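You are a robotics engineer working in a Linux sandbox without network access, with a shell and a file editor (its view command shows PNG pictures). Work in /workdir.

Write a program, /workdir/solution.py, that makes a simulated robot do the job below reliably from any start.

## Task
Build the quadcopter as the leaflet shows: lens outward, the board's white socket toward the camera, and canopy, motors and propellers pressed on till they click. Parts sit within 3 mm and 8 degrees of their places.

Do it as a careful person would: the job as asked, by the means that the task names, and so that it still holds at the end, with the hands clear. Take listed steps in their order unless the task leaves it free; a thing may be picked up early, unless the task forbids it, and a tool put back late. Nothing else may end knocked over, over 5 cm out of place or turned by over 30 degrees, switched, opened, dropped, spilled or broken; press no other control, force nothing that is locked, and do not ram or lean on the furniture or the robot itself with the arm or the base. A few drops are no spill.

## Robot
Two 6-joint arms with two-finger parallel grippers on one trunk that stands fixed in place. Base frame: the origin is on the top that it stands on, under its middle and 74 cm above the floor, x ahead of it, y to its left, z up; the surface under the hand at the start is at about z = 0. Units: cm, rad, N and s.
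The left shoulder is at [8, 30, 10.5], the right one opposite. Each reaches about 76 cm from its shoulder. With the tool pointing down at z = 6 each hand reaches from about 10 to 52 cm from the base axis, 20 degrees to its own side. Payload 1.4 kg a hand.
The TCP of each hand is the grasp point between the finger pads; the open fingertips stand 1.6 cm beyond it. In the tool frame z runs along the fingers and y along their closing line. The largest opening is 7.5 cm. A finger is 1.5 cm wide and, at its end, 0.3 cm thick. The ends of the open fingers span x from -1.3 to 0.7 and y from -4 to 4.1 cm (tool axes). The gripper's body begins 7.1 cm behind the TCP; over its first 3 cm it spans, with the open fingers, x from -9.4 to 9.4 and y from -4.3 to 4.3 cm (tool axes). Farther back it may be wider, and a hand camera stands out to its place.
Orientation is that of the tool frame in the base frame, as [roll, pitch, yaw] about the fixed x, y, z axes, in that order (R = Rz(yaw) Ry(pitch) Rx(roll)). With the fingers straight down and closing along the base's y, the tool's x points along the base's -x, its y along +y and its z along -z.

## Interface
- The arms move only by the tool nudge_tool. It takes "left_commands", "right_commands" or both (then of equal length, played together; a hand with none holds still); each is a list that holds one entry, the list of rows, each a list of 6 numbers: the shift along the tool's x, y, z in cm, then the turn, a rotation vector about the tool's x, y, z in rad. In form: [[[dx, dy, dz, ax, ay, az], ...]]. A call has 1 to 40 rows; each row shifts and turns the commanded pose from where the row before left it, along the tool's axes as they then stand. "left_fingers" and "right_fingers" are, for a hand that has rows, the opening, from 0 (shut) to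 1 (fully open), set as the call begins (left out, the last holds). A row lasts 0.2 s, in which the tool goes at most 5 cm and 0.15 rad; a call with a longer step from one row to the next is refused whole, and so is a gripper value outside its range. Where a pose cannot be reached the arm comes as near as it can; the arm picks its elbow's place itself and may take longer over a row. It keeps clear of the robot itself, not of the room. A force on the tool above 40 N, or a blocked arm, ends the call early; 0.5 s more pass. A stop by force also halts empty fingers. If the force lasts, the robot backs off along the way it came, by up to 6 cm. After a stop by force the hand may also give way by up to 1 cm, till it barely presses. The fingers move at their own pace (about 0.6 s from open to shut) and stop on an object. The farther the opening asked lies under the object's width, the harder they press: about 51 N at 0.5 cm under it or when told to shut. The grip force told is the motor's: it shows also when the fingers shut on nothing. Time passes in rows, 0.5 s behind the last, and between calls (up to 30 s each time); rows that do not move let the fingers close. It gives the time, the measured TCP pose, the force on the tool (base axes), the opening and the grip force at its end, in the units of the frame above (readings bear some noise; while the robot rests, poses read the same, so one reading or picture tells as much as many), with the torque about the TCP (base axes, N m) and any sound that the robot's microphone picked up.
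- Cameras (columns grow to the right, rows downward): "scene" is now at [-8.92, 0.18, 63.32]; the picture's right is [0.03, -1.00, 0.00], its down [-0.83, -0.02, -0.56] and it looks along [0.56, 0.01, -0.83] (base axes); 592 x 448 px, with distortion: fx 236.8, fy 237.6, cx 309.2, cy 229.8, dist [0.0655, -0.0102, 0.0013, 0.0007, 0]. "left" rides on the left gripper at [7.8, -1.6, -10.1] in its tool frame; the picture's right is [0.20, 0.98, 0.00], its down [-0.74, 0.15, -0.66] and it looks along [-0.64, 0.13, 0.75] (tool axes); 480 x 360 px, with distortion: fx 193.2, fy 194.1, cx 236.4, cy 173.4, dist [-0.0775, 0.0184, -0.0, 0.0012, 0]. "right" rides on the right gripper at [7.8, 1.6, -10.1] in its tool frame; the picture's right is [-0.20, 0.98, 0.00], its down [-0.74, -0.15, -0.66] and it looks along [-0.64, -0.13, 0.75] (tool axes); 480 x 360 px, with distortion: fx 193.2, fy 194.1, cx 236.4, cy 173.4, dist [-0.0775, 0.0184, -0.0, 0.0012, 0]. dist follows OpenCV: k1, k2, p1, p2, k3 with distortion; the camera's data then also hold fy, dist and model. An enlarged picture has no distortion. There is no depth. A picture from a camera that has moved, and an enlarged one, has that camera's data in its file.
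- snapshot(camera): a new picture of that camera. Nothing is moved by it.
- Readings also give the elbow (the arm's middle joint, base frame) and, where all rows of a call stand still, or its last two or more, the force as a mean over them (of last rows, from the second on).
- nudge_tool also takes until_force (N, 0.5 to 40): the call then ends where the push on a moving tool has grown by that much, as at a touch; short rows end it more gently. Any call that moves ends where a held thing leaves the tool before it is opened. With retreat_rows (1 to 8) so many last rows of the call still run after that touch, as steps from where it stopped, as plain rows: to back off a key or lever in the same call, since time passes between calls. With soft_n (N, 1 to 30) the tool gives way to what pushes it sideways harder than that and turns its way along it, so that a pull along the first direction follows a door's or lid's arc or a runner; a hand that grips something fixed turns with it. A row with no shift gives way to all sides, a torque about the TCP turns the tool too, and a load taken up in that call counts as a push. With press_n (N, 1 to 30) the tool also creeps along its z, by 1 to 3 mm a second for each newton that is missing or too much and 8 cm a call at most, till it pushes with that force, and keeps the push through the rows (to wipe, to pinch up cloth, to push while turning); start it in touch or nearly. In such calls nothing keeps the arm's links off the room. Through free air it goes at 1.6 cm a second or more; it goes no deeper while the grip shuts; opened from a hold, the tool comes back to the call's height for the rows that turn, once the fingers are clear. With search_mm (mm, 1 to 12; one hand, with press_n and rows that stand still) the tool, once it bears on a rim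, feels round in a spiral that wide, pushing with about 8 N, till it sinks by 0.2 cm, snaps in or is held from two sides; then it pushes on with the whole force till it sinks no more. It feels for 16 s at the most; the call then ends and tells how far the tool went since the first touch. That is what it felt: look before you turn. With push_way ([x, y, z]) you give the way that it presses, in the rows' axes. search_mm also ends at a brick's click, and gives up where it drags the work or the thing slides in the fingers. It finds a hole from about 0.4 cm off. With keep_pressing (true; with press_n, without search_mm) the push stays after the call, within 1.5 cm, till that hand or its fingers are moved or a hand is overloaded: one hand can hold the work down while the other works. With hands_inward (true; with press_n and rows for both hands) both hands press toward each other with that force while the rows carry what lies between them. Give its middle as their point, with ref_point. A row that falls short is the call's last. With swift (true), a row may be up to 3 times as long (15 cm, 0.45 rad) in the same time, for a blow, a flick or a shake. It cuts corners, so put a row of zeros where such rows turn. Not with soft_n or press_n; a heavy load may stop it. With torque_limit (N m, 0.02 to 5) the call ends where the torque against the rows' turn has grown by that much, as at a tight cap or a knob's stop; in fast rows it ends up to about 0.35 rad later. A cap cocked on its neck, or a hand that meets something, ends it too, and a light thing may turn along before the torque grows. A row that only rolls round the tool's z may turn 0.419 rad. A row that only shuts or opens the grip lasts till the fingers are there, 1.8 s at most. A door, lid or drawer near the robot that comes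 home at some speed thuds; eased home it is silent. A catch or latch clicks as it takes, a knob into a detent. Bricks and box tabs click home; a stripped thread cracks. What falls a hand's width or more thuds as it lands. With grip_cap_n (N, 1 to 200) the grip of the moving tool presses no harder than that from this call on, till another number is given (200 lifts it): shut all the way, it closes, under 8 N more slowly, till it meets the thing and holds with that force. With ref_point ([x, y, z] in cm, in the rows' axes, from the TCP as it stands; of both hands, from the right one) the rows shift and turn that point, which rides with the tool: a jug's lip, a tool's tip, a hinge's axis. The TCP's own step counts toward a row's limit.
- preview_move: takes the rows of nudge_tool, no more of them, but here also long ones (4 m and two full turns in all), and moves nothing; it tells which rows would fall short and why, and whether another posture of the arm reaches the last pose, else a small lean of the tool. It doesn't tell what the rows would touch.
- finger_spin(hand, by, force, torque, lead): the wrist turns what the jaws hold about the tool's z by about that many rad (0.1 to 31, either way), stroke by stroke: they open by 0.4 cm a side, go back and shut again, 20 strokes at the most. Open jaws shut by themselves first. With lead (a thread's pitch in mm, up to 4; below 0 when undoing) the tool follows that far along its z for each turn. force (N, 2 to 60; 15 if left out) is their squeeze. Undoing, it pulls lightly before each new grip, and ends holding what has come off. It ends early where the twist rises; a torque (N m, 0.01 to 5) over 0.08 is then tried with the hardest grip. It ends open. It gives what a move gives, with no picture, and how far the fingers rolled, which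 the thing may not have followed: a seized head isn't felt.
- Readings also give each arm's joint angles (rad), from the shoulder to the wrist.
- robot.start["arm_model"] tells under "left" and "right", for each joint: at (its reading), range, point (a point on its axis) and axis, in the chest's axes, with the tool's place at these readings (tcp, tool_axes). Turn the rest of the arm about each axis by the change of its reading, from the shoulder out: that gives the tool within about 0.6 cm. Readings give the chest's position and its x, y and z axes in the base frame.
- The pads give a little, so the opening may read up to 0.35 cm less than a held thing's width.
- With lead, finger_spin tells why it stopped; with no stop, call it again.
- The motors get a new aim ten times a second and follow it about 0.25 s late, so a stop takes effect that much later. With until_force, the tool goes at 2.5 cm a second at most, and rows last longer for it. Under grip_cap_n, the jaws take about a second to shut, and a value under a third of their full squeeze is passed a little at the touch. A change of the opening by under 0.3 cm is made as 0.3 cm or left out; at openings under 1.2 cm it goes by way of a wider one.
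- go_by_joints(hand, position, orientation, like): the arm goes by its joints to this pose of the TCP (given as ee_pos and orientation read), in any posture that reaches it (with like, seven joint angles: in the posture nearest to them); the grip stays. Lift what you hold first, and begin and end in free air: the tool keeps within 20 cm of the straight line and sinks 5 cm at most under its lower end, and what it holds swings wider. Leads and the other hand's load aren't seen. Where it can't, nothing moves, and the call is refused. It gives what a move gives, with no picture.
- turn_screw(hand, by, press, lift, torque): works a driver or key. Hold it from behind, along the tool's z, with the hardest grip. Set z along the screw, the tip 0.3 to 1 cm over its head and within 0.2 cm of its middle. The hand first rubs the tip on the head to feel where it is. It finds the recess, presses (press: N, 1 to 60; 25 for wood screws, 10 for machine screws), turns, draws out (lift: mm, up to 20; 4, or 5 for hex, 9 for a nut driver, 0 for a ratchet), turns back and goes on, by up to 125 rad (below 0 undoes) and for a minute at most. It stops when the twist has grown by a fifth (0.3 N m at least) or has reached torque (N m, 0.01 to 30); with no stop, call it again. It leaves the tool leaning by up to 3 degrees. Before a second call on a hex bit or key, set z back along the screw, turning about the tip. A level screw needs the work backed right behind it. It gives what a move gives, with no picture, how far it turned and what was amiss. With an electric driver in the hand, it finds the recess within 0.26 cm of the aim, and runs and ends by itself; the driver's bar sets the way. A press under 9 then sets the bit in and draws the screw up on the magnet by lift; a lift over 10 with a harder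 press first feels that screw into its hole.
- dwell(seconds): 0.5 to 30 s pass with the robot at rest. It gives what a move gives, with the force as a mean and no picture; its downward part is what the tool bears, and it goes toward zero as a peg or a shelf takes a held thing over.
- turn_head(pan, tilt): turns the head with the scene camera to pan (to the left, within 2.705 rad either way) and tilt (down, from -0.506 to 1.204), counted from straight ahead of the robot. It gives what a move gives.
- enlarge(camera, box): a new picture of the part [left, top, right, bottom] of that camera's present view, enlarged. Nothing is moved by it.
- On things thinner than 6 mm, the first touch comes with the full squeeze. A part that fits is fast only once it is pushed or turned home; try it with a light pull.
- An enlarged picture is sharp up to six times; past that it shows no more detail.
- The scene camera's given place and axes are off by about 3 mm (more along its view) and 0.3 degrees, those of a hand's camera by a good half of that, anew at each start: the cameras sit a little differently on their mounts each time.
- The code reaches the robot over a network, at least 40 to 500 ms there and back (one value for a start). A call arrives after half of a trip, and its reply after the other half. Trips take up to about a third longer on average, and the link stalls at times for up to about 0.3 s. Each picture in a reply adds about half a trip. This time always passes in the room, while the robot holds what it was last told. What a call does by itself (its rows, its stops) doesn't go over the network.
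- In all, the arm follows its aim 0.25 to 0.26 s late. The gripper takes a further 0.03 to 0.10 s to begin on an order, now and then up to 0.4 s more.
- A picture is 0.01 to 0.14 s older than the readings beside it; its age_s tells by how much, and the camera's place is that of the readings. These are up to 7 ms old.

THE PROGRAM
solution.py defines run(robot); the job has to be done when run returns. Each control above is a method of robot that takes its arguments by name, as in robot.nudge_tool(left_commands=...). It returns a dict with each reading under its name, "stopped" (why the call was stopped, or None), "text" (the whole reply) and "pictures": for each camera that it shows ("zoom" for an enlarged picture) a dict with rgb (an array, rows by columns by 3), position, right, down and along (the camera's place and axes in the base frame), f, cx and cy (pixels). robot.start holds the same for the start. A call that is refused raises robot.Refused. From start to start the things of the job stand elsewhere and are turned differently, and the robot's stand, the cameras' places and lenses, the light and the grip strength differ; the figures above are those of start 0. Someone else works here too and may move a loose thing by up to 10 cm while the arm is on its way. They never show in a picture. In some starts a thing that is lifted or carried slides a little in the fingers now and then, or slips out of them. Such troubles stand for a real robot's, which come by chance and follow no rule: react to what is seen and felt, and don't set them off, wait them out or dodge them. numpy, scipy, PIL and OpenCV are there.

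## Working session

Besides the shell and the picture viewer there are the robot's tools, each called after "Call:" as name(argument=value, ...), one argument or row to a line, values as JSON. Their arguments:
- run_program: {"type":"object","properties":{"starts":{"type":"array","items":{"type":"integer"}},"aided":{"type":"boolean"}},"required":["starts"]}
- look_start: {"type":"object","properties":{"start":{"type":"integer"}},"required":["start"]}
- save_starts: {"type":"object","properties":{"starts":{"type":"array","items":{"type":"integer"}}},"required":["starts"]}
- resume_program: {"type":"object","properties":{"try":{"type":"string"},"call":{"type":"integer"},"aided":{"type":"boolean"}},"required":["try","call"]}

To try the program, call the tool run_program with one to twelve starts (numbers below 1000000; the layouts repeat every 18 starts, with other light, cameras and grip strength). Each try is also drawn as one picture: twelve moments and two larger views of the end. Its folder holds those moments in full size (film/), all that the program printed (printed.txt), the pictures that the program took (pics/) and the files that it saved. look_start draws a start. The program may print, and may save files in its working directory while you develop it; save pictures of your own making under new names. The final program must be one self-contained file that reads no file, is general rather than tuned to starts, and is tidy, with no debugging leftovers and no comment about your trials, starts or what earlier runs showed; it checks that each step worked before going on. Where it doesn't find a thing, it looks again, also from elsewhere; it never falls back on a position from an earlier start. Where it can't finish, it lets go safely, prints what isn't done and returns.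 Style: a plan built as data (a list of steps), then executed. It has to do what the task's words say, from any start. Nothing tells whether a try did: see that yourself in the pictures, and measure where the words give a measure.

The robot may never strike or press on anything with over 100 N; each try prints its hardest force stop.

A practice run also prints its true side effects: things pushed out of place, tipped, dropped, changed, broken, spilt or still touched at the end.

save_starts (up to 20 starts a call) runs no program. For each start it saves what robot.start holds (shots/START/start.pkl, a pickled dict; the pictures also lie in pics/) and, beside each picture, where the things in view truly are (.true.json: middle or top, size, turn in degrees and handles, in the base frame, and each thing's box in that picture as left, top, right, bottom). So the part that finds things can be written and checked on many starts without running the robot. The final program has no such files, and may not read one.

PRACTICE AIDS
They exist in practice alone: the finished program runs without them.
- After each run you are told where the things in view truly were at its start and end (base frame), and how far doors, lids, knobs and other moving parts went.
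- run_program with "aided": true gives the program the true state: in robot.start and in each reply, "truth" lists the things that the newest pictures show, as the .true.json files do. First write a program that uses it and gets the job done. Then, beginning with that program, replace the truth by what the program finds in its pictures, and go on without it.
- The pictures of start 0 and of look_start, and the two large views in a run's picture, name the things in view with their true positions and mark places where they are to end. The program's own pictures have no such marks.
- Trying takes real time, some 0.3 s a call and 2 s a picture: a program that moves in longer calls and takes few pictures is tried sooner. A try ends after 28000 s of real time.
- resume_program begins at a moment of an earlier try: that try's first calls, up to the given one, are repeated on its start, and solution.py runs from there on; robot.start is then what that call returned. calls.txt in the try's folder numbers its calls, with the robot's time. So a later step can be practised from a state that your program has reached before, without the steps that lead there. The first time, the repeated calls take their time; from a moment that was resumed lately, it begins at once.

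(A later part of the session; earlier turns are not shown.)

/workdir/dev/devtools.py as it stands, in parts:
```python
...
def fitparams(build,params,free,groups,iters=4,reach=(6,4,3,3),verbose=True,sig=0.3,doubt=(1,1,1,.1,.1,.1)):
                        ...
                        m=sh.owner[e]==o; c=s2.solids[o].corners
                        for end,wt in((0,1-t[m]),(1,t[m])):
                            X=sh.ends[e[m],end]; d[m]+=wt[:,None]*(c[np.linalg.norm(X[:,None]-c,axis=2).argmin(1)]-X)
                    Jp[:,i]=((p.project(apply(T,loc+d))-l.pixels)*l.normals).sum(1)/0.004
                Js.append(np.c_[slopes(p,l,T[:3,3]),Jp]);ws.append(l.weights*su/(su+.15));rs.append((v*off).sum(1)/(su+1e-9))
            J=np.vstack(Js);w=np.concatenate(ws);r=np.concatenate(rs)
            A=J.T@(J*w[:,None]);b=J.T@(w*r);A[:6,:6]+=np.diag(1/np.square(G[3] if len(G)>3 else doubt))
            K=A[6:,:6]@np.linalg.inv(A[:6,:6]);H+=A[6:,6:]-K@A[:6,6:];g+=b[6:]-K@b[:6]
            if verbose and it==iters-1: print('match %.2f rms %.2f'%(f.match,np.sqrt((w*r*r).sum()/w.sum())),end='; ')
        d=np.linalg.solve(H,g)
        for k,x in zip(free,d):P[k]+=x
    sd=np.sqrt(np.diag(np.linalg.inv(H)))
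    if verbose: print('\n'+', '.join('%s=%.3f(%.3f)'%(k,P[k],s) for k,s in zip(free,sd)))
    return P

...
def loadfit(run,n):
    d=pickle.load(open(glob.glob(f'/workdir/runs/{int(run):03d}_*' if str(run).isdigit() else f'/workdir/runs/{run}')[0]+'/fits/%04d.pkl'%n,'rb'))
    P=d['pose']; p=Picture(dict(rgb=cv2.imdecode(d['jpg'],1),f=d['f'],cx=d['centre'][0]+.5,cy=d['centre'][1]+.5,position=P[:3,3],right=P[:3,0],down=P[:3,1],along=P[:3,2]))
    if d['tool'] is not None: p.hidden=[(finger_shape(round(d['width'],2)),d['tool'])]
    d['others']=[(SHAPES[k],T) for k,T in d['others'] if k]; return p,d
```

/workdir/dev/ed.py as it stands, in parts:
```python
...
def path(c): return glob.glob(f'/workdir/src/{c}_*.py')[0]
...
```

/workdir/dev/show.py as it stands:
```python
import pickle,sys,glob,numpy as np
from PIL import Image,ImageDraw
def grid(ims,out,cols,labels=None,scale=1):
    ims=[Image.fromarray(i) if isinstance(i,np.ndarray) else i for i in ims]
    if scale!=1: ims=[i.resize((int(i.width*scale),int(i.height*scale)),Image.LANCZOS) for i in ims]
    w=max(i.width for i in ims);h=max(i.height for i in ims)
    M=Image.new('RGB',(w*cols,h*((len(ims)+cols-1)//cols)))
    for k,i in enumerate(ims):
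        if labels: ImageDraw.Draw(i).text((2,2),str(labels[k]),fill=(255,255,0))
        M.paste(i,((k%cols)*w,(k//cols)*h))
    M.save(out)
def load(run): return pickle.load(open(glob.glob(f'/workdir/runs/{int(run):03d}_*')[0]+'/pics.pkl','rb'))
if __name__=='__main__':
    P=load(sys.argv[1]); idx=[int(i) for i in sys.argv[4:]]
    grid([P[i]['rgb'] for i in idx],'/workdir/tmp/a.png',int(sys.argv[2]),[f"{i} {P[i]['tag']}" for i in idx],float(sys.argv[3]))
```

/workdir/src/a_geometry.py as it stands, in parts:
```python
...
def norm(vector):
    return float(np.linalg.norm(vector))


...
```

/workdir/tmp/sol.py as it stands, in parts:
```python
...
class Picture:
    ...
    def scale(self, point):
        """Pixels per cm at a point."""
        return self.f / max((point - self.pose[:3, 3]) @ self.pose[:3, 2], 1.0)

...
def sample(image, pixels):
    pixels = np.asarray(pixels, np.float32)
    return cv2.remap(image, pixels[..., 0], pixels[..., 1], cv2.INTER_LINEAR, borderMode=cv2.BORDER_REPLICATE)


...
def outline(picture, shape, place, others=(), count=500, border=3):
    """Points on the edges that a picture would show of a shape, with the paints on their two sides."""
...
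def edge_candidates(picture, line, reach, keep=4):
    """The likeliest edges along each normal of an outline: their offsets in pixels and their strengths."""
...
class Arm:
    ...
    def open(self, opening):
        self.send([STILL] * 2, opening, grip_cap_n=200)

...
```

Call:
run_program(
  starts=[36,37,38,39],
)

```text
start 36: the program ran to its end; ended at 363 s after 268 calls; force stops 0; side effects: none; picture: runs/023_start36/film.png
truly, at the start (base frame, cm): quadcopter frame middle [31.3, 10.9, 2.0], turned -85.0 degrees; flight battery middle [20.2, 25.4, 0.8], turned 55.0 degrees; flight board middle [30.6, 27.8, 1.9], turned -68.0 degrees; quadcopter motor middle [17.7, 3.0, 0.9], turned -11.0 degrees; quadcopter motor middle [38.2, 44.3, 0.9], turned -13.0 degrees; quadcopter motor middle [42.3, 33.1, 0.9], turned -11.0 degrees; quadcopter motor middle [16.8, 17.7, 0.9], turned 158.0 degrees; orange propeller middle [29.3, -3.1, 0.6], turned -118.0 degrees; blue propeller middle [14.1, -6.6, 0.6], turned -10.0 degrees; orange propeller middle [44.9, 2.2, 0.6], turned 130.0 degrees; blue propeller middle [33.7, -29.1, 1.5], turned -109.0 degrees; white canopy middle [46.5, 13.1, 1.3], turned -85.0 degrees; board rest middle [30.6, 27.8, 0.7], turned -68.0 degrees; propeller board middle [33.0, -19.6, 0.8], turned -120.0 degrees; quadcopter leaflet middle [61.8, 6.7, 13.3], turned -89.0 degrees
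truly, at the end (base frame, cm): quadcopter frame middle [31.3, 10.9, 2.0], turned -85.0 degrees; flight battery middle [20.3, 26.3, 0.8], turned -147.0 degrees; flight board middle [30.6, 27.8, 1.9], turned -68.0 degrees; flight camera middle [21.1, 38.6, 1.2], turned 173.0 degrees; quadcopter motor middle [17.7, 3.0, 0.9], turned -11.0 degrees; quadcopter motor middle [38.2, 44.3, 0.9], turned -13.0 degrees; quadcopter motor middle [42.3, 33.1, 0.9], turned -11.0 degrees; quadcopter motor middle [16.8, 17.7, 0.9], turned 158.0 degrees; orange propeller middle [29.3, -3.1, 0.6], turned -118.0 degrees; blue propeller middle [14.1, -6.6, 0.6], turned -10.0 degrees; orange propeller middle [44.9, 2.2, 0.6], turned 130.0 degrees; blue propeller middle [33.7, -29.1, 1.5], turned -109.0 degrees; white canopy middle [46.5, 13.1, 1.3], turned -85.0 degrees; board rest middle [30.6, 27.8, 0.7], turned -68.0 degrees; propeller board middle [33.0, -19.6, 0.8], turned -120.0 degrees
battery into its tray: the battery does not go in as it is held
battery into its tray: the battery does not go in as it is held
battery into its tray: the battery does not go in as it is held
battery into its tray: the battery does not go in as it is held
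battery into its tray: the battery does not go in as it is held
battery into its tray: the battery does not go in as it is held
battery into its tray: the battery does not go in as it is held
battery into its tray: the battery does not go in as it is held
Not done: battery into its tray; board onto the posts, socket to the nose; canopy over the board; camera into its pocket, lens outward; front right motor; front left motor; rear left motor; rear right motor; front right propeller; front left propeller; rear left propeller; rear right propeller; check the whole, hands clear
calls 268 clock 363.4 wall 665 cpu 85

start 37: the program ran to its end; ended at 719 s after 542 calls; force stops 0; side effects: quad prop3 is still touched; picture: runs/023_start37/film.png
truly, at the start (base frame, cm): quadcopter frame middle [22.8, 7.4, 2.0], turned -81.0 degrees; flight battery middle [31.4, 34.0, 0.8], turned 176.0 degrees; flight board middle [36.0, 24.3, 1.9], turned -122.0 degrees; flight camera middle [23.3, 33.1, 1.2], turned 50.0 degrees; quadcopter motor middle [38.2, 15.3, 0.9], turned -116.0 degrees; quadcopter motor middle [44.7, 46.0, 0.9], turned 5.0 degrees; quadcopter motor middle [34.6, 9.6, 0.9], turned 155.0 degrees; quadcopter motor middle [46.6, 17.0, 0.9], turned 178.0 degrees; orange propeller middle [42.4, -29.5, 0.6], turned 14.0 degrees; blue propeller middle [17.6, -15.4, 0.6], turned -137.0 degrees; orange propeller middle [40.9, 4.0, 0.6], turned -96.0 degrees; blue propeller middle [34.0, -13.8, 1.5], turned 95.0 degrees; white canopy middle [46.1, -1.6, 1.3], turned -90.0 degrees; board rest middle [36.0, 24.3, 0.7], turned -122.0 degrees; propeller board middle [34.8, -14.5, 0.8], turned -90.0 degrees; quadcopter leaflet middle [60.9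, 10.0, 13.3], turned -90.0 degrees
truly, at the end (base frame, cm): quadcopter frame middle [22.8, 6.9, 2.0], turned -81.0 degrees; flight battery middle [22.8, 6.9, 2.4], turned 99.0 degrees; flight board middle [22.8, 6.9, 4.1], turned -81.0 degrees; flight camera middle [17.7, 6.1, 2.8], turned -81.0 degrees; quadcopter motor middle [17.7, -0.2, 3.1], turned 141.0 degrees; quadcopter motor middle [28.0, 14.0, 3.1], turned -38.0 degrees; quadcopter motor middle [15.7, 12.1, 3.1], turned 178.0 degrees; quadcopter motor middle [30.0, 1.8, 3.1], turned 99.0 degrees; orange propeller middle [30.0, 1.8, 4.4], turned 99.0 degrees; blue propeller middle [17.7, -0.2, 4.4], turned -81.0 degrees; orange propeller middle [15.7, 12.1, 4.4], turned -81.0 degrees; blue propeller middle [26.0, -29.7, 32.0], turned 0.0 degrees; white canopy middle [22.8, 6.9, 4.5], turned -81.0 degrees; board rest middle [36.0, 24.3, 0.7], turned -122.0 degrees; propeller board middle [34.8, -14.5, 0.8], turned -90.0 degrees
rear right propeller: the blue does not go in as it is held
rear right propeller: there is no free spot for the blue
rear right propeller: there is no free spot for the blue
rear right propeller: there is no free spot for the blue
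rear right propeller: there is no free spot for the blue
rear right propeller: there is no free spot for the blue
rear right propeller: there is no free spot for the blue
rear right propeller: there is no free spot for the blue
while clearing away: there is no free spot for the blue
Not done: rear right propeller; check the whole, hands clear
calls 542 clock 718.8 wall 1495 cpu 67

start 38: the program ran to its end; ended at 598 s after 488 calls; force stops 0; side effects: none; picture: runs/023_start38/film.png
truly, at the start (base frame, cm): quadcopter frame middle [17.4, -2.9, 2.0], turned 89.0 degrees; flight battery middle [13.3, 10.2, 0.8], turned -75.0 degrees; flight board middle [38.9, 20.5, 1.9], turned -106.0 degrees; flight camera middle [32.4, 16.5, 1.2], turned 5.0 degrees; quadcopter motor middle [40.4, -2.6, 0.9], turned -32.0 degrees; quadcopter motor middle [31.6, 8.1, 0.9], turned -39.0 degrees; quadcopter motor middle [32.0, 29.3, 0.9], turned -79.0 degrees; quadcopter motor middle [27.4, 14.7, 0.9], turned 151.0 degrees; orange propeller middle [13.9, -20.5, 0.6], turned 4.0 degrees; blue propeller middle [27.9, -21.7, 1.5], turned -114.0 degrees; orange propeller middle [38.7, -10.5, 0.6], turned -173.0 degrees; blue propeller middle [21.7, -18.3, 0.6], turned -89.0 degrees; white canopy middle [43.6, -27.7, 1.3], turned -166.0 degrees; board rest middle [38.9, 20.5, 0.7], turned -106.0 degrees; propeller board middle [30.8, -25.6, 0.8], turned -88.0 degrees; quadcopter leaflet middle [56.4, 0.8, 13.3], turned -91.0 degrees
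truly, at the end (base frame, cm): quadcopter frame middle [17.8, -3.3, 2.0], turned 90.0 degrees; flight battery middle [17.9, -3.3, 2.4], turned 90.0 degrees; flight board middle [17.9, -3.2, 4.1], turned 90.0 degrees; flight camera middle [23.0, -3.2, 2.8], turned 90.0 degrees; quadcopter motor middle [24.0, -9.5, 3.1], turned -50.0 degrees; quadcopter motor middle [24.0, 2.9, 3.1], turned 69.0 degrees; quadcopter motor middle [11.6, -9.5, 3.1], turned 126.0 degrees; quadcopter motor middle [11.6, 2.9, 3.1], turned -105.0 degrees; orange propeller middle [11.6, 2.9, 4.4], turned 90.0 degrees; blue propeller middle [11.6, -9.5, 4.4], turned -90.0 degrees; orange propeller middle [24.0, -9.5, 4.4], turned -90.0 degrees; blue propeller middle [24.0, 2.9, 4.4], turned -90.0 degrees; white canopy middle [17.8, -3.3, 4.5], turned -89.0 degrees; propeller board middle [30.8, -25.6, 0.8], turned -88.0 degrees; board rest middle [38.9, 20.5, 0.7], turned -106.0 degrees
camera into its pocket, lens outward: the camera is not where it was
The quadcopter is built.
calls 488 clock 596.5 wall 1220 cpu 67

start 39: the program ran to its end; ended at 652 s after 538 calls; force stops 0; side effects: none; picture: runs/023_start39/film.png
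truly, at the start (base frame, cm): quadcopter frame middle [21.6, 15.6, 2.0], turned 55.0 degrees; flight battery middle [45.3, 37.5, 0.8], turned 36.0 degrees; flight board middle [45.5, 27.4, 1.9], turned -94.0 degrees; flight camera middle [37.8, 26.4, 1.2], turned -112.0 degrees; quadcopter motor middle [38.7, 38.4, 0.9], turned -59.0 degrees; quadcopter motor middle [37.1, 5.1, 0.9], turned -2.0 degrees; quadcopter motor middle [47.7, 21.2, 0.9], turned -126.0 degrees; quadcopter motor middle [34.4, 31.4, 0.9], turned -52.0 degrees; orange propeller middle [40.7, 0.2, 1.5], turned 4.0 degrees; blue propeller middle [24.8, -25.6, 0.6], turned 18.0 degrees; orange propeller middle [39.0, 18.5, 0.6], turned 25.0 degrees; blue propeller middle [41.7, -6.6, 1.5], turned 166.0 degrees; white canopy middle [43.6, 9.5, 1.3], turned -104.0 degrees; board rest middle [45.5, 27.4, 0.7], turned -94.0 degrees; propeller board middle [41.9, -9.3, 0.8], turned -82.0 degrees; quadcopter leaflet middle [62.1, 11.8, 13.3], turned -90.0 degrees
truly, at the end (base frame, cm): quadcopter frame middle [21.7, 15.4, 2.0], turned 54.0 degrees; flight battery middle [21.8, 15.3, 2.4], turned 55.0 degrees; flight board middle [21.8, 15.4, 4.1], turned 55.0 degrees; flight camera middle [25.9, 12.3, 2.8], turned 54.0 degrees; quadcopter motor middle [20.3, 24.0, 3.1], turned -119.0 degrees; quadcopter motor middle [23.2, 6.7, 3.1], turned -28.0 degrees; quadcopter motor middle [13.1, 13.9, 3.1], turned -179.0 degrees; quadcopter motor middle [30.4, 16.8, 3.1], turned -128.0 degrees; orange propeller middle [23.2, 6.7, 4.4], turned 54.0 degrees; blue propeller middle [13.1, 13.9, 4.4], turned 54.0 degrees; orange propeller middle [20.3, 24.0, 4.4], turned 54.0 degrees; blue propeller middle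 [30.4, 16.8, 4.4], turned 55.0 degrees; white canopy middle [21.7, 15.4, 4.5], turned -125.0 degrees; board rest middle [45.5, 27.4, 0.7], turned -94.0 degrees; propeller board middle [41.9, -9.3, 0.8], turned -82.0 degrees
rear right propeller: the fingers did not close on the blue
The quadcopter is built.
calls 538 clock 650.1 wall 1335 cpu 73
```

View /workdir/runs/023_start39/film.png

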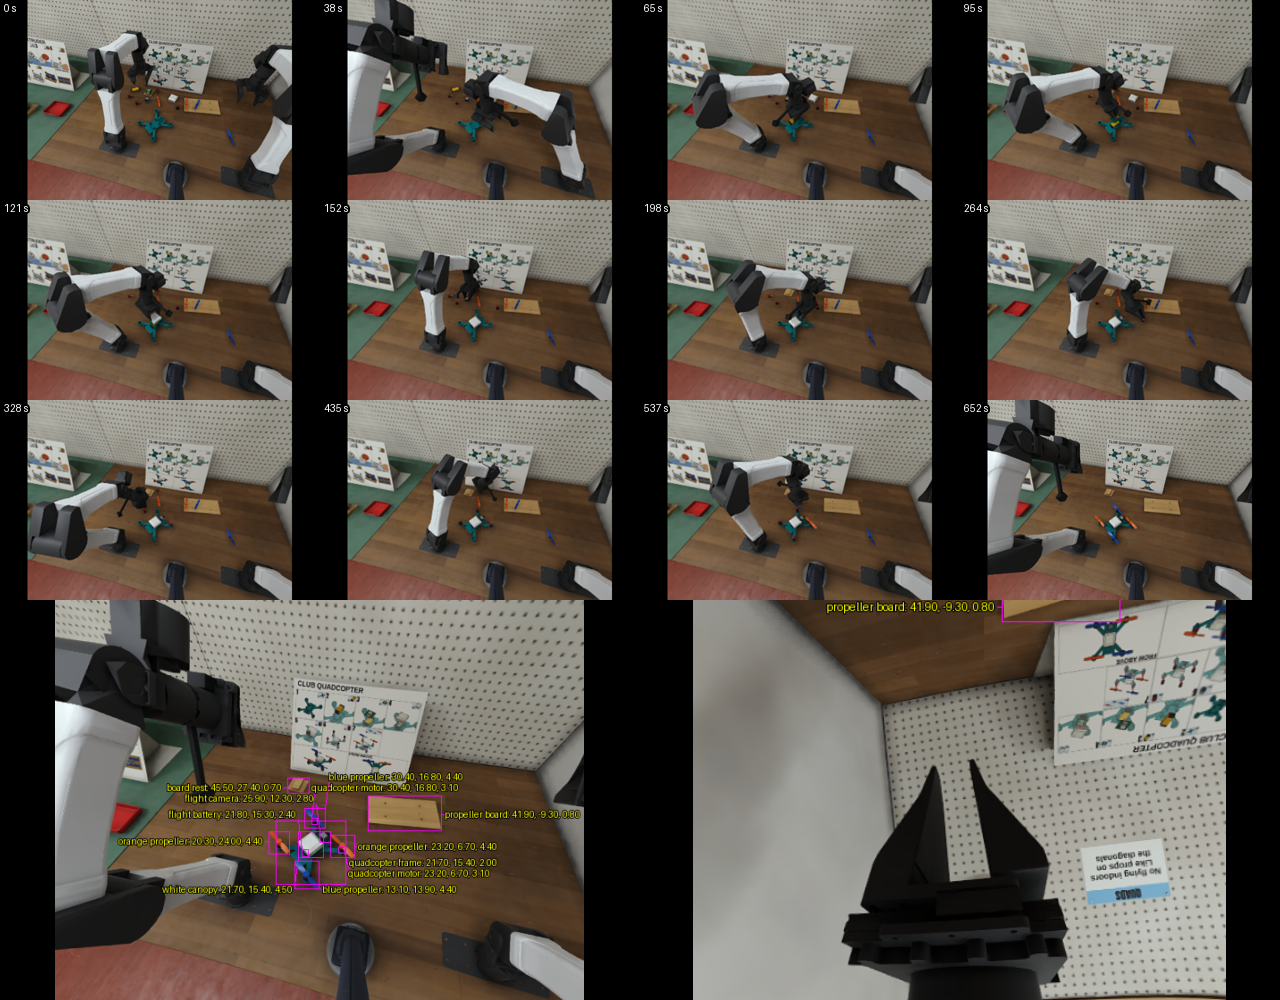

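```bash
cd /workdir; cat > dev/lg.sh <<'E'
#!/bin/bash
# usage: lg.sh RUN START [from-pattern] [to-pattern]; compact log
f=/workdir/runs/$(printf %03d $1)_start$2/log.txt
sed -n "/${3:-=====}/,${4:+/$4/}$([ -z "$4" ] && echo '$')p" $f | grep -v "slide 0.0[0-2]" | grep -v "refit frame" | sed "s/'//g; s/grip_cap_n/cap/; s/left_fingers/f/; s/right_fingers/f/" | cut -c1-150
E
cat > dev/sf.py <<'E'
import sys,glob; sys.path.insert(0,'/workdir/dev')
from show import grid
from PIL import Image
# usage: sf.py RUN START cols scale fitnums
d=f'/workdir/runs/{int(sys.argv[1]):03d}_start{sys.argv[2]}'
def f(i): return d+'/fits/%04d.jpg'%int(i) if i.isdigit() else glob.glob(d+'/pics/%03d_*.png'%int(i[1:]))[0]
grid([Image.open(f(i)).convert('RGB') for i in sys.argv[5:]],'/workdir/tmp/a.png',int(sys.argv[3]),sys.argv[5:],float(sys.argv[4]))
E
dev/lg.sh 23 36 "battery into" | head -42; echo; dev/lg.sh 23 37 "rear right prop" | head -40; du -sh runs/023*
```

```text
===== battery into its tray step 4 call 28 wall 80
MOVE left False 0.00 0.01 6.03
29 t49 L19 {f: 0.95} -> [20.37 24.73 6.92] F0 -0 0 w7.10 g0  
guess battery 0.93 0.89 0.97 [19.99 24.81 -0.00] yaw54 tilt0
guess battery 0.49 0.43 0.56 [20.18 24.95 2.76] yaw53 tilt88
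  #12 recognise battery m0.93 n0 [0.04 -0.01 -0.00] [0.19 -0.31 179.99]
31 t51 L3  -> [20.70 24.89 3.66] F-1 0 0 w7.10 g0  
  #13 touch battery m0.97 n543 [-0.06 0.07 -0.00] [-0.06 0.30 0.29]
miss [-0.03 0.13 -0.91] [0.22 0.18 0.22]
33 t52 L1  -> [20.71 24.99 2.78] F0 -0 -0 w7.10 g0  
  #14 touch battery m0.96 n539 [-0.05 -0.02 0.02] [-0.31 0.21 -0.11]
miss [-0.06 0.01 -0.01] [-0.68 0.26 0.16]
35 t55 L5 {cap: 35, f: 0.0} -> [20.74 25.04 2.76] F1 -0 -0 w5.41 g34  
36 t56 L3  -> [20.80 25.08 6.63] F-1 0 -2 w5.41 g34  
  #15 load battery m0.98 n446 [0.03 0.01 0.02] [1.12 -0.89 0.02]
grip [-0.10 0.02 -0.03 -0.00 0.01 -0.00]
38 t59 L10  -> [31.51 10.64 8.38] F0 -0 1 w5.41 g34  
  #16 load battery m0.95 n445 [0.00 0.02 -0.00] [1.29 -0.05 0.08]
  #17 find frame m0.89 n284 [0.01 -0.13 0.09] [-0.50 -0.27 0.02]
Trouble the battery does not go in as it is held 
41 t61 L2  -> [31.57 10.60 9.98] F-1 -0 -1 w5.41 g34  
guess frame 0.65 0.58 0.72 [31.00 10.30 0.14] yaw95 tilt0
guess frame 0.72 0.59 0.85 [31.00 10.30 0.13] yaw-85 tilt0
46 t67 L17  -> [20.15 26.44 6.65] F1 1 1 w5.41 g34  
47 t69 L3 {until_force: 12} -> [20.40 26.48 3.06] F-1 -0 0 w5.41 g34  
48 t71 L8 {press_n: 2} -> [20.41 26.48 2.74] F0 -0 0 w5.41 g34  
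landed [-0.02 -0.04 0.31 0.00 0.00 0.01]
49 t73 L2 {cap: 200, f: 0.83} -> [20.38 26.46 2.69] F0 -1 -1 w6.21 g0  
50 t74 L3  -> [20.32 26.50 6.67] F-1 -0 -0 w6.21 g0  
51 t76 L8  -> [25.71 30.17 33.04] F-0 0 0 w6.21 g0  
guess plank 0.68 0.80 0.56 [33.00 -20.42 -0.01] yaw60 tilt0
guess frame 0.83 0.79 0.88 [30.99 10.41 -0.00] yaw-85 tilt0
guess frame 0.74 0.74 0.75 [30.97 10.40 -0.00] yaw95 tilt0
guess battery 0.81 0.71 0.92 [19.92 25.77 -0.01] yaw32 tilt0
guess battery 0.49 0.38 0.61 [19.06 25.18 1.26] yaw170 tilt90
guess board 0.55 0.42 0.68 [30.31 27.27 1.30] yaw-68 tilt0
guess board 0.43 0.27 0.60 [30.31 27.26 1.30] yaw112 tilt0
guess board 0.41 0.24 0.57 [30.28 27.27 1.30] yaw-158 tilt0
guess board 0.41 0.25 0.57 [30.29 27.26 1.30] yaw22 tilt0
guess canopy 0.39 0.57 0.22 [4.49 47.03 2.50] yaw26 tilt90
guess canopy 0.52 0.80 0.24 [2.37 44.19 0.00] yaw39 tilt0
guess canopy 0.22 0.31 0.13 [3.22 43.31 2.50] yaw-135 tilt90

===== rear right propeller step 15 call 453 wall 1305
MOVE right False 19.45 18.12 5.63
454 t656 R5 {f: 0.41} -> [34.10 -14.11 7.30] F1 1 -0 w3.10 g0  
guess blue 0.89 0.81 0.97 [34.06 -13.15 0.51] yaw96 tilt0
guess blue 0.63 0.54 0.72 [34.06 -13.18 1.63] yaw95 tilt176
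  #235 recognise blue m0.89 n0 [0.05 0.12 -0.38] [-1.09 -0.33 -0.66]
456 t658 R3  -> [34.18 -14.05 3.94] F0 -0 1 w3.10 g0  
  #236 touch blue m0.91 n282 [-0.05 -0.03 -0.02] [-0.06 -0.22 0.05]
miss [-0.04 -0.02 -1.10] [-0.75 -0.18 -0.20]
458 t659 R1  -> [34.16 -14.11 2.77] F-1 0 1 w3.10 g0  
  #237 touch blue m0.87 n265 [-0.04 0.03 0.01] [0.00 -0.26 0.04]
miss [-0.06 0.08 0.08] [-0.07 -0.31 -0.38]
460 t662 R5 {cap: 35, f: 0.0} -> [34.20 -14.14 2.72] F-1 1 -0 w1.39 g36  
461 t663 R3  -> [34.24 -14.15 6.59] F-2 -0 -0 w1.39 g35  
  #238 load blue m0.95 n205 [0.03 -0.07 0.01] [0.35 0.30 -0.15]
grip [-0.09 -0.03 -0.12 0.00 -0.01 0.01]
463 t667 R11  -> [28.09 13.69 10.25] F-2 -2 -2 w1.39 g36  
  #239 load blue m0.91 n198 [0.00 -0.02 0.02] [-0.15 -0.04 -0.05]
  #240 find frame m0.85 n114 [-0.09 0.11 -0.20] [0.52 0.76 -0.06]
Trouble the blue does not go in as it is held 
466 t669 R1  -> [28.07 13.76 10.34] F-1 -2 -1 w1.39 g36  
guess frame 0.28 0.28 0.27 [22.53 8.82 -1.30] yaw-84 tilt1
guess frame 0.09 0.07 0.12 [22.49 8.75 -0.35] yaw1 tilt0
guess frame 0.74 0.68 0.81 [22.84 7.40 -0.00] yaw-81 tilt0
guess frame 0.51 0.37 0.65 [22.85 7.40 -0.00] yaw99 tilt0
Trouble there is no free spot for the blue 
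483 t678 R1  -> [28.09 13.78 10.56] F-1 -3 -0 w1.39 g35  
guess frame 0.34 0.33 0.36 [22.53 8.46 -1.00] yaw-83 tilt2
guess frame 0.08 0.04 0.12 [22.55 8.65 -0.10] yaw1 tilt0
guess frame 0.74 0.68 0.81 [22.84 7.40 -0.00] yaw-81 tilt0
guess frame 0.52 0.38 0.66 [22.85 7.40 -0.00] yaw99 tilt0
Trouble there is no free spot for the blue 
500 t688 R1  -> [28.15 13.76 10.65] F-2 -3 0 w1.39 g35  
guess frame 0.57 0.53 0.61 [22.67 7.56 -0.08] yaw-81 tilt2
guess frame 0.08 0.04 0.12 [22.51 8.72 -0.31] yaw1 tilt0
Trouble there is no free spot for the blue 
505 t691 R1  -> [28.17 13.79 10.78] F-1 -2 -1 w1.39 g35  
guess frame 0.57 0.53 0.60 [22.68 7.59 -0.13] yaw-81 tilt1
guess frame 0.08 0.05 0.11 [22.56 8.84 -0.35] yaw1 tilt0
Trouble there is no free spot for the blue 
57M	runs/023_start36
92M	runs/023_start37
81M	runs/023_start38
83M	runs/023_start39
```

```bash
cd /workdir; cat > dev/stat.py <<'E'
import sys,glob,re
# one line a try: per step calls / blocked / troubles
for f in sorted(glob.glob(f'/workdir/runs/{int(sys.argv[1]):03d}_*/log.txt'),key=lambda f:int(f.split('start')[1].split('/')[0])):
    t=open(f).read(); s=int(f.split('start')[1].split('/')[0]); out=[]
    for b in t.split('===== ')[1:]:
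        n=int(re.search(r'step (\d+)',b).group(1)); o=''
        if k:=b.count('blocked at'): o+=' blocked%d'%k
        if k:=b.count(' search '): o+=' search%d'%k
        for m in re.findall(r'^Trouble (.*)',b,re.M): o+=' T(%s)'%m.strip().replace('the ','')[:60]
        for m in re.findall(r'SEATED (\w+) \[(.*?)\] \[(.*?)\]',b):
            a=[float(x) for x in (m[1]+' '+m[2]).split()]
            if max(map(abs,a[:3]))>0.15 or max(map(abs,a[3:5]))>2.2 or abs(a[5])>3 and m[0]!='motor': o+=' S%s'%a
        lo=[(float(m[3]),m) for m in re.findall(r'#(\d+) (\w+) (\w+) m([\d.]+)',b)]
        if lo and min(lo)[0]<0.6: o+=' low#%s:%s-%s-%s'%min(lo)[1]
        F=[(max(abs(int(x)) for x in m[1:]),m[0]) for m in re.findall(r'^(\d+) t\d+ .*? F(-?\d+) (-?\d+) (-?\d+)',b,re.M)]
        if F and max(F)[0]>33: o+=' F%d@%s'%max(F)
        H=set(re.findall(r"'heard': ([^}]*)",b)+re.findall(r'HEARD in picture (.*)',b))
        for h in H:
            if 'snap' not in h: o+=' H(%s)'%h[:40]
        if o: out.append('%d:%s'%(n,o))
    print(s,'L%d'%(s%18),' | '.join(out))
E
python3 dev/stat.py 23 | cut -c1-900; grep -h SEATED runs/023*/log.txt | sort -k2,2 | cut -c8-70 | paste - - | column -t -s$'\t'; dev/lg.sh 23 38 "camera into" "MOVE.*XXX" | head -12;  dev/lg.sh 23 39 "rear right prop" "Trouble"
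```

```text
36 L0 4: T(battery does not go in as it is held) T(battery does not go in as it is held) T(battery does not go in as it is held) T(battery does not go in as it is held) T(battery does not go in as it is held) T(battery does not go in as it is held) T(battery does not go in as it is held) T(battery does not go in as it is held)
37 L1 4: blocked2 | 7: blocked4 low#84:load-camera-0.56 | 8: search2 low#100:load-motor-0.39 | 9: low#120:recognise-motor-0.53 | 10: search2 low#154:load-motor-0.37 | 11: search1 low#175:load-motor-0.44 | 12: search1 | 15: T(blue does not go in as it is held) T(there is no free spot for blue) T(there is no free spot for blue) T(there is no free spot for blue) T(there is no free spot for blue) T(there is no free spot for blue) T(there is no free spot for blue) T(there is no free spot for blue)
38 L2 4: blocked1 | 6: blocked1 search1 | 7: T(camera is not where it was) low#62:recognise-camera-0.00 | 8: search2 low#104:load-motor-0.49 | 9: low#126:load-motor-0.49 | 10: low#138:recognise-motor-0.54 | 11: low#159:recognise-motor-0.54
39 L3 4: blocked1 | 6: blocked1 | 7: blocked3 | 8: search2 low#119:load-motor-0.35 | 9: low#141:load-motor-0.48 | 10: search1 low#171:load-motor-0.44 | 11: low#182:touch-motor-0.49 | 12: search1 | 13: blocked1 search1 | 15: T(fingers did not close on blue) low#247:touch-blue-0.00
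===== camera into its pocket, lens outward step 7 call 116 wall 278
MOVE left False 0.01 0.43 1.30
117 t150 R25  -> [25.77 -30.10 32.93] F-1 -0 -0 w5.71 g0  
118 t154 L14 {f: 0.47} -> [33.05 17.30 7.50] F0 -0 1 w3.50 g0  
  #62 recognise camera m0.00 n0 [0.00 0.00 0.00] [0.00 0.00 0.00]
Trouble the camera is not where it was 
120 t156 L2 {cap: 200, f: 0.57} -> [33.10 17.31 7.49] F-2 1 -0 w4.30 g0  
121 t158 L3  -> [32.99 17.24 11.43] F-0 0 -1 w4.30 g0  
122 t161 L14  -> [25.71 30.03 32.92] F0 -1 0 w4.30 g0  
guess plank 0.64 0.71 0.57 [30.56 -24.96 -0.01] yaw91 tilt0
guess frame 0.79 0.72 0.87 [17.22 -2.26 0.01] yaw88 tilt0
guess frame 0.72 0.70 0.73 [17.22 -2.26 0.01] yaw-92 tilt0
===== rear right propeller step 15 call 473 wall 1193
MOVE right False 5.64 6.63 3.78
474 t596 L11  -> [25.54 29.97 33.03] F0 -1 -1 w2.20 g0  
475 t598 R7 {f: 0.41} -> [25.41 -24.74 6.45] F-1 0 1 w3.10 g0  
guess blue 0.94 0.91 0.97 [25.24 -25.60 -0.04] yaw17 tilt2
guess blue 0.74 0.68 0.80 [25.29 -25.56 1.30] yaw17 tilt178
  #246 recognise blue m0.94 n0 [0.11 0.12 -0.05] [-0.40 0.75 -0.82]
477 t600 R3  -> [25.78 -24.48 3.02] F0 0 1 w3.10 g0  
  #247 touch blue m0.00 n309 [0.01 -0.08 0.01] [1.24 1.33 0.66]
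miss [-0.04 0.06 -0.76] [-0.08 -0.22 -0.75]
479 t601 R1  -> [25.75 -24.34 2.21] F2 -0 0 w3.10 g0  
  #248 touch blue m0.00 n303 [-0.00 -0.08 -0.00] [1.49 0.39 -0.50]
miss [0.01 -0.07 0.05] [-0.09 -0.21 0.05]
481 t604 R5 {cap: 35, f: 0.0} -> [25.76 -24.36 2.23] F0 0 0 w0.00 g9  
Trouble the fingers did not close on the blue bash: column: command not found
```

```bash
cd /workdir; grep -h SEATED runs/023*/log.txt | sort -k2,2 | cut -c8-70 | paste - - ; grep -h "survey" runs/023_start38/log.txt | grep -o "cam([^)]*)"; grep -h "survey" runs/023_start39/log.txt | grep -o "blu([^)]*)" | tr '\n' ' '; dev/lg.sh 23 39 "front right motor" "=====" | grep -v "^[0-9]* t" | cut -c1-110; python3 dev/sf.py 23 39 3 0.8 246 247 119 141 171 182
```

```text
battery [-0.01 -0.02 0.04] [-1.09 0.18 -0.23]	battery [-0.03 0.00 0.00] [0.11 0.23 0.07]
battery [0.04 0.11 -0.11] [-0.17 -0.86 -0.13]	blue [-0.02 0.10 0.08] [0.60 -0.10 0.09]
blue [0.01 -0.04 0.12] [0.15 -1.14 -0.06]	blue [0.01 0.04 -0.05] [0.21 -0.25 -0.26]
blue [0.03 -0.03 0.03] [-0.48 -0.06 -0.22]	blue [0.05 0.02 0.01] [-0.04 0.02 0.35]
board [-0.00 -0.02 -0.10] [0.19 0.43 0.11]	board [-0.02 0.06 -0.05] [-0.21 0.47 -0.02]
board [-0.03 0.02 -0.03] [0.07 0.15 -0.03]	camera [-0.03 0.01 -0.01] [-0.18 0.27 0.26]
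camera [-0.08 -0.02 0.02] [-0.18 0.76 -0.03]	camera [0.01 0.04 0.06] [0.70 0.27 -0.47]
canopy [-0.08 0.02 -0.02] [-0.07 0.10 0.49]	canopy [0.03 -0.05 0.02] [0.09 0.12 0.48]
canopy [0.05 -0.02 0.02] [0.05 -0.26 -0.01]	motor [-0.01 0.05 0.04] [0.25 -0.19 -0.55]
motor [-0.05 -0.06 0.05] [-0.30 0.15 -1.17]	motor [-0.05 0.03 -0.01] [0.48 0.24 -0.20]
motor [-0.08 -0.05 0.09] [-0.26 0.18 -0.85]	motor [0.01 -0.05 0.04] [0.14 0.38 -0.84]
motor [0.01 -0.06 0.04] [-0.22 -0.16 -0.75]	motor [0.03 0.05 0.08] [0.70 0.03 -0.76]
motor [0.06 0.04 0.04] [0.25 -0.43 -1.52]	motor [0.07 -0.04 0.10] [-0.32 -0.48 -0.59]
motor [0.07 -0.10 0.12] [-0.13 -0.06 0.29]	motor [0.08 0.04 0.12] [0.47 -0.63 -0.16]
motor [0.09 0.01 0.11] [0.01 0.34 -0.34]	orange [-0.00 0.03 -0.03] [0.38 0.96 0.11]
orange [-0.01 -0.01 -0.04] [-0.03 0.11 -0.06]	orange [-0.01 -0.02 0.06] [0.02 0.86 0.24]
orange [-0.01 0.00 0.05] [0.34 0.20 0.30]	orange [-0.02 -0.04 -0.05] [-0.08 0.15 0.06]
orange [-0.10 -0.03 0.06] [-0.36 0.27 -0.11]	
cam(32.3,17.4,1.2)
cam(37.4,12.2,1.2)
blu(25.1,-25.7,0.6) blu(42.0,-6.8,1.4) blu(31.2,-20.2,0.6) ===== front right motor step 8 call 173 wall 404
MOVE left True 0.00 0.00 6.69
guess motor 0.69 0.62 0.75 [35.94 4.89 0.68] yaw14 tilt90
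  #93 recognise motor m0.69 n0 [0.13 -0.16 -0.23] [0.10 -0.38 -0.20]
  #94 touch motor m0.81 n539 [-0.17 -0.08 0.02] [0.01 0.10 -0.38]
miss [-0.16 -0.05 -1.04] [-0.34 0.02 -0.70]
  #95 touch motor m0.81 n537 [-0.04 0.00 0.05] [-0.25 -0.03 -0.15]
miss [-0.08 -0.13 0.22] [-0.31 0.03 -0.56]
  #96 touch motor m0.81 n534 [-0.06 -0.07 0.00] [-0.23 0.00 -0.12]
miss [-0.17 -0.08 0.12] [-0.32 0.13 0.00]
  #97 touch motor m0.82 n535 [-0.03 -0.02 0.04] [-0.29 -0.01 0.01]
miss [-0.14 -0.04 0.11] [-0.60 0.23 0.13]
  #98 load motor m0.84 n425 [0.01 0.02 -0.03] [-0.22 0.04 0.21]
grip [0.09 0.01 -0.06 0.01 -0.00 -0.01]
  #99 load motor m0.88 n424 [0.00 -0.01 -0.00] [0.13 0.13 -0.55]
landed [-0.04 0.07 0.24 -0.00 0.00 0.00]
guess motor 0.66 0.61 0.71 [33.12 6.85 0.77] yaw-136 tilt90
  #100 recognise motor m0.66 n0 [-0.21 0.13 -0.14] [-0.32 0.33 -0.46]
MOVE left True 41.56 36.54 6.22
guess motor 0.62 0.57 0.67 [33.19 6.70 0.96] yaw-11 tilt90
  #101 recognise motor m0.62 n0 [0.08 -0.14 0.05] [-159.38 -83.56 0.53]
  #102 touch motor m0.67 n694 [-0.16 -0.02 0.01] [0.04 0.01 0.39]
miss [-0.21 -0.03 -0.91] [0.46 0.08 0.05]
  #103 touch motor m0.73 n676 [-0.05 -0.01 -0.03] [0.01 -0.01 0.13]
miss [-0.03 0.06 0.05] [-0.35 -0.01 0.41]
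  #104 load motor m0.59 n568 [-0.03 -0.03 -0.01] [0.40 0.03 -0.46]
grip [-0.01 0.00 -0.07 -0.00 0.01 -0.00]
  #105 load motor m0.83 n567 [-0.01 0.00 0.03] [0.07 0.25 0.04]
landed [-0.13 -0.04 -0.08 -0.01 0.01 0.00]
guess motor 0.74 0.56 0.92 [28.05 0.21 0.06] yaw0 tilt1
  #106 recognise motor m0.74 n0 [0.05 0.21 0.06] [-0.23 -0.48 -57.61]
MOVE left False 0.51 0.23 1.32
guess motor 0.61 0.47 0.74 [28.24 0.16 0.06] yaw2 tilt0
  #107 recognise motor m0.61 n0 [0.19 -0.04 0.06] [-0.25 0.68 61.70]
  #108 touch motor m0.63 n690 [-0.03 0.12 0.05] [0.12 -0.02 0.71]
miss [-0.01 0.07 -0.86] [0.05 0.08 1.12]
  #109 touch motor m0.58 n679 [0.02 -0.00 -0.04] [0.03 0.02 0.56]
miss [0.03 0.03 -0.01] [0.08 0.10 0.99]
  #110 load motor m0.54 n575 [0.03 -0.04 -0.04] [0.00 -0.07 0.53]
grip [-0.04 0.01 -0.07 -0.00 -0.00 -0.02]
  #111 load motor m0.41 n579 [-0.00 0.00 0.01] [-0.09 0.22 0.00]
  #112 search motor m0.41 n579 [-0.00 0.00 0.01] [-0.09 0.22 0.00]
  #113 find frame m0.69 n258 [0.03 -0.16 0.04] [-0.43 -0.07 0.11]
  #115 load motor m0.45 n302 [-0.01 -0.02 -0.03] [-0.01 -0.08 0.03]
miss [-0.26 -0.11 2.04] [-0.44 0.25 -0.59] F [0.30 -0.20 -0.80]
  #117 load motor m0.40 n289 [0.01 -0.00 -0.01] [0.27 -0.04 0.01]
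miss [-0.07 0.07 1.13] [-0.04 0.08 0.09] F [-0.40 -0.50 0.50]
  #119 load motor m0.35 n257 [-0.14 -0.08 0.01] [-2.92 5.95 0.02]
slide 0.13
  #120 load motor m0.38 n507 [0.02 -0.00 0.01] [-0.04 -0.38 0.01]
  #121 search motor m0.38 n507 [0.02 -0.00 0.01] [-0.04 -0.38 0.01]
miss [0.02 -0.00 0.03] [0.13 -0.31 -0.01] F [-1.50 0.20 5.60]
ENTER motor 0.04
  #122 find frame m0.69 n213 [0.09 -0.07 -0.04] [0.21 -0.48 -0.03]
  #123 refit motor m0.63 n617 [0.09 0.01 0.11] [0.01 0.34 -0.34]
SEATED motor [0.09 0.01 0.11] [0.01 0.34 -0.34]
  #124 refit motor m0.60 n614 [0.05 -0.02 0.00] [-0.00 0.01 -0.07]
===== front left motor step 9 call 238 wall 585
```

View /workdir/tmp/a.png

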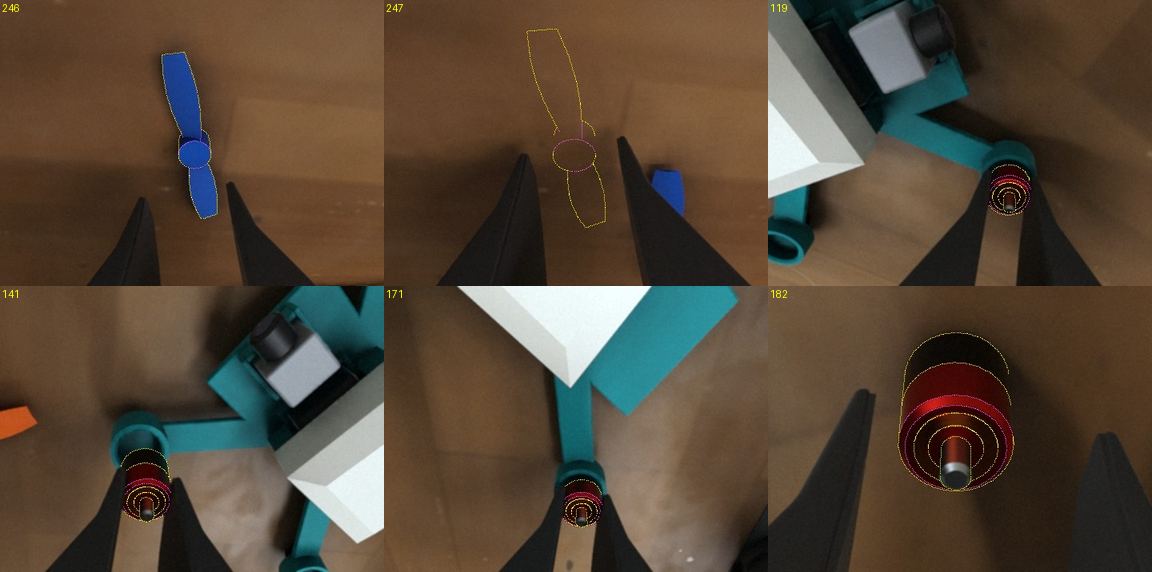

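```bash
cd /workdir; cat > tmp/t4.py <<'E'
import sys; sys.path.insert(0,'/workdir/dev')
from devtools import *
for run,n in [('023_start39',119),('023_start39',120),('023_start39',111),('023_start39',182),('023_start37',154),('023_start37',100),('023_start37',84)]:
    p,d=loadfit(run,n); sh=SHAPES[d['kind']]; l=outline(p,sh,d['fit'],d['others'])
    off,st=edge_candidates(p,l,3); su=np.minimum(2*(st*np.exp(-.5*(off/.9)**2)).sum(1),1)
    near=(np.abs(off)*(st>0.01)+9*(st<=0.01)).min(1)
    g=np.linalg.norm(sample(p.smooth,(l.pixels+l.normals)[None])-sample(p.smooth,(l.pixels-l.normals)[None]),axis=2)[0]
    print(run,n,'scale %.0f'%p.scale(d['fit'][:3,3]),'match %.2f'%(su@l.weights/l.weights.sum()),'median rgb',np.median(p.rgb,(0,1)))
    for c in sorted(set(zip(l.inner,l.outer))):
        m=(l.inner==c[0])&(l.outer==c[1])
        if m.sum()>12: print('   %s/%s n%d w%.1f sup %.2f grad %.0f near %.1f'%(*c,m.sum(),l.weights[m].mean(),su[m].mean(),np.median(g[m]),np.median(near[m])),'in',np.median(sample(p.smooth,(l.pixels-2.5*l.normals)[m][None])[0],0).round(),'out',np.median(sample(p.smooth,(l.pixels+2.5*l.normals)[m][None])[0],0).round())
E
python3 tmp/t4.py
```

```text
023_start39 119 scale 28 match 0.35 median rgb [66. 53. 36.]
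   copper/red n83 w1.0 sup 0.47 grad 5 near 0.8 in [22.  4.  1.] out [32.  6.  5.]
   grey/red n27 w1.0 sup 0.00 grad 5 near 2.7 in [35. 11.  7.] out [26.  4.  2.]
   red/ n24 w1.0 sup 0.69 grad 37 near 0.3 in [23.  6.  2.] out [62. 47. 35.]
   red/copper n53 w1.0 sup 0.02 grad 2 near 2.3 in [24.  4.  2.] out [24.  7.  2.]
   red/grey n28 w1.0 sup 0.73 grad 11 near 0.4 in [28.  6.  5.] out [ 3.  9. 10.]
   red/red n98 w0.3 sup 0.33 grad 12 near 1.6 in [44.  5.  2.] out [35. 13. 10.]
023_start39 120 scale 72 match 0.35 median rgb [40. 39. 27.]
   copper/red n170 w1.0 sup 0.17 grad 3 near 1.2 in [20.  6.  2.] out [21.  2.  1.]
   grey/ n13 w1.0 sup 0.72 grad 27 near 1.0 in [28. 23. 19.] out [76. 57. 40.]
   grey/red n49 w1.0 sup 0.12 grad 6 near 1.3 in [27. 11.  6.] out [20.  3.  2.]
   red/ n41 w1.0 sup 0.80 grad 36 near 0.3 in [33.  8.  4.] out [79. 55. 40.]
   red/copper n105 w1.0 sup 0.16 grad 3 near 1.2 in [20.  2.  1.] out [21.  6.  2.]
   red/grey n61 w1.0 sup 0.75 grad 17 near 0.2 in [41. 11. 10.] out [ 6. 11. 11.]
   red/red n180 w0.3 sup 0.62 grad 26 near 0.7 in [48.  7.  5.] out [41.  7.  5.]
023_start39 111 scale 72 match 0.38 median rgb [64. 49. 35.]
   copper/red n170 w1.0 sup 0.14 grad 3 near 1.1 in [15.  4.  1.] out [17.  1.  1.]
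   grey/ n52 w1.0 sup 0.68 grad 42 near 0.2 in [25. 20. 15.] out [77. 61. 44.]
   grey/copper n14 w1.0 sup 0.31 grad 6 near 1.5 in [15. 14. 14.] out [12.  6.  3.]
   grey/hollow n16 w1.0 sup 0.96 grad 10 near 0.3 in [10. 10.  7.] out [ 7. 20. 20.]
   grey/red n50 w1.0 sup 0.19 grad 6 near 1.0 in [24. 12.  9.] out [17.  4.  3.]
   grey/teal n15 w1.0 sup 0.64 grad 51 near 0.2 in [ 7. 14. 12.] out [15. 76. 79.]
   red/ n44 w1.0 sup 0.88 grad 50 near 0.2 in [29.  8.  4.] out [88. 67. 49.]
   red/copper n105 w1.0 sup 0.06 grad 2 near 9.0 in [16.  2.  2.] out [16.  4.  2.]
   red/grey n59 w1.0 sup 0.74 grad 13 near 0.4 in [48.  9.  6.] out [17. 10.  8.]
   red/red n182 w0.3 sup 0.58 grad 22 near 0.7 in [48.  7.  4.] out [32.  5.  3.]
023_start39 182 scale 72 match 0.45 median rgb [62. 43. 28.]
   copper/red n166 w1.0 sup 0.27 grad 4 near 0.9 in [28.  8.  2.] out [30.  3.  1.]
   grey/ n86 w1.0 sup 0.32 grad 18 near 0.3 in [18. 12.  7.] out [41. 30. 20.]
   grey/red n61 w1.0 sup 0.31 grad 7 near 1.4 in [36. 20. 13.] out [32.  6.  4.]
   red/ n125 w1.0 sup 0.58 grad 14 near 0.7 in [45. 13.  9.] out [65. 46. 31.]
   red/copper n106 w1.0 sup 0.28 grad 3 near 1.0 in [31.  3.  2.] out [28.  8.  2.]
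   red/grey n70 w1.0 sup 0.75 grad 15 near 0.2 in [52.  9.  6.] out [19.  9.  5.]
   red/red n217 w0.3 sup 0.84 grad 21 near 0.4 in [42.  7.  4.] out [53.  8.  5.]
023_start37 154 scale 30 match 0.34 median rgb [52. 42. 29.]
   copper/red n86 w1.0 sup 0.11 grad 3 near 2.0 in [16.  5.  2.] out [20.  2.  1.]
   grey/red n27 w1.0 sup 0.17 grad 9 near 1.4 in [30. 13.  7.] out [17.  2.  2.]
   red/ n22 w1.0 sup 0.86 grad 34 near 0.3 in [21.  4.  2.] out [58. 40. 27.]
   red/copper n56 w1.0 sup 0.06 grad 2 near 9.0 in [17.  2.  2.] out [17.  4.  1.]
   red/grey n31 w1.0 sup 0.82 grad 11 near 0.3 in [25.  5.  4.] out [4. 9. 8.]
   red/red n91 w0.3 sup 0.72 grad 31 near 0.3 in [40.  7.  4.] out [30.  4.  3.]
023_start37 100 scale 71 match 0.35 median rgb [61. 46. 33.]
   copper/red n168 w1.0 sup 0.16 grad 3 near 1.1 in [19.  5.  2.] out [19.  1.  1.]
   grey/ n47 w1.0 sup 0.41 grad 30 near 0.2 in [25. 20. 12.] out [62. 47. 34.]
   grey/hollow n26 w1.0 sup 0.35 grad 5 near 0.3 in [12. 10.  7.] out [ 4. 13. 13.]
   grey/red n56 w1.0 sup 0.21 grad 6 near 1.1 in [24. 13. 10.] out [20.  3.  3.]
   red/ n48 w1.0 sup 0.84 grad 60 near 0.2 in [36. 11.  6.] out [103.  77.  54.]
   red/copper n106 w1.0 sup 0.04 grad 3 near 2.5 in [19.  2.  2.] out [19.  5.  2.]
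   red/grey n67 w1.0 sup 0.75 grad 18 near 0.2 in [54.  9.  6.] out [18. 10.  6.]
   red/red n185 w0.3 sup 0.59 grad 23 near 0.7 in [49.  7.  5.] out [31.  5.  3.]
023_start37 84 scale 29 match 0.51 median rgb [97. 78. 60.]
   black/ n34 w1.0 sup 0.90 grad 42 near 0.3 in [13. 10.  6.] out [64. 47. 32.]
   grey/black n18 w1.0 sup 0.06 grad 7 near 0.8 in [15. 15. 15.] out [10.  8.  7.]
   grey/teal n47 w1.0 sup 0.33 grad 73 near 0.4 in [12. 17. 16.] out [91. 89. 83.]
```

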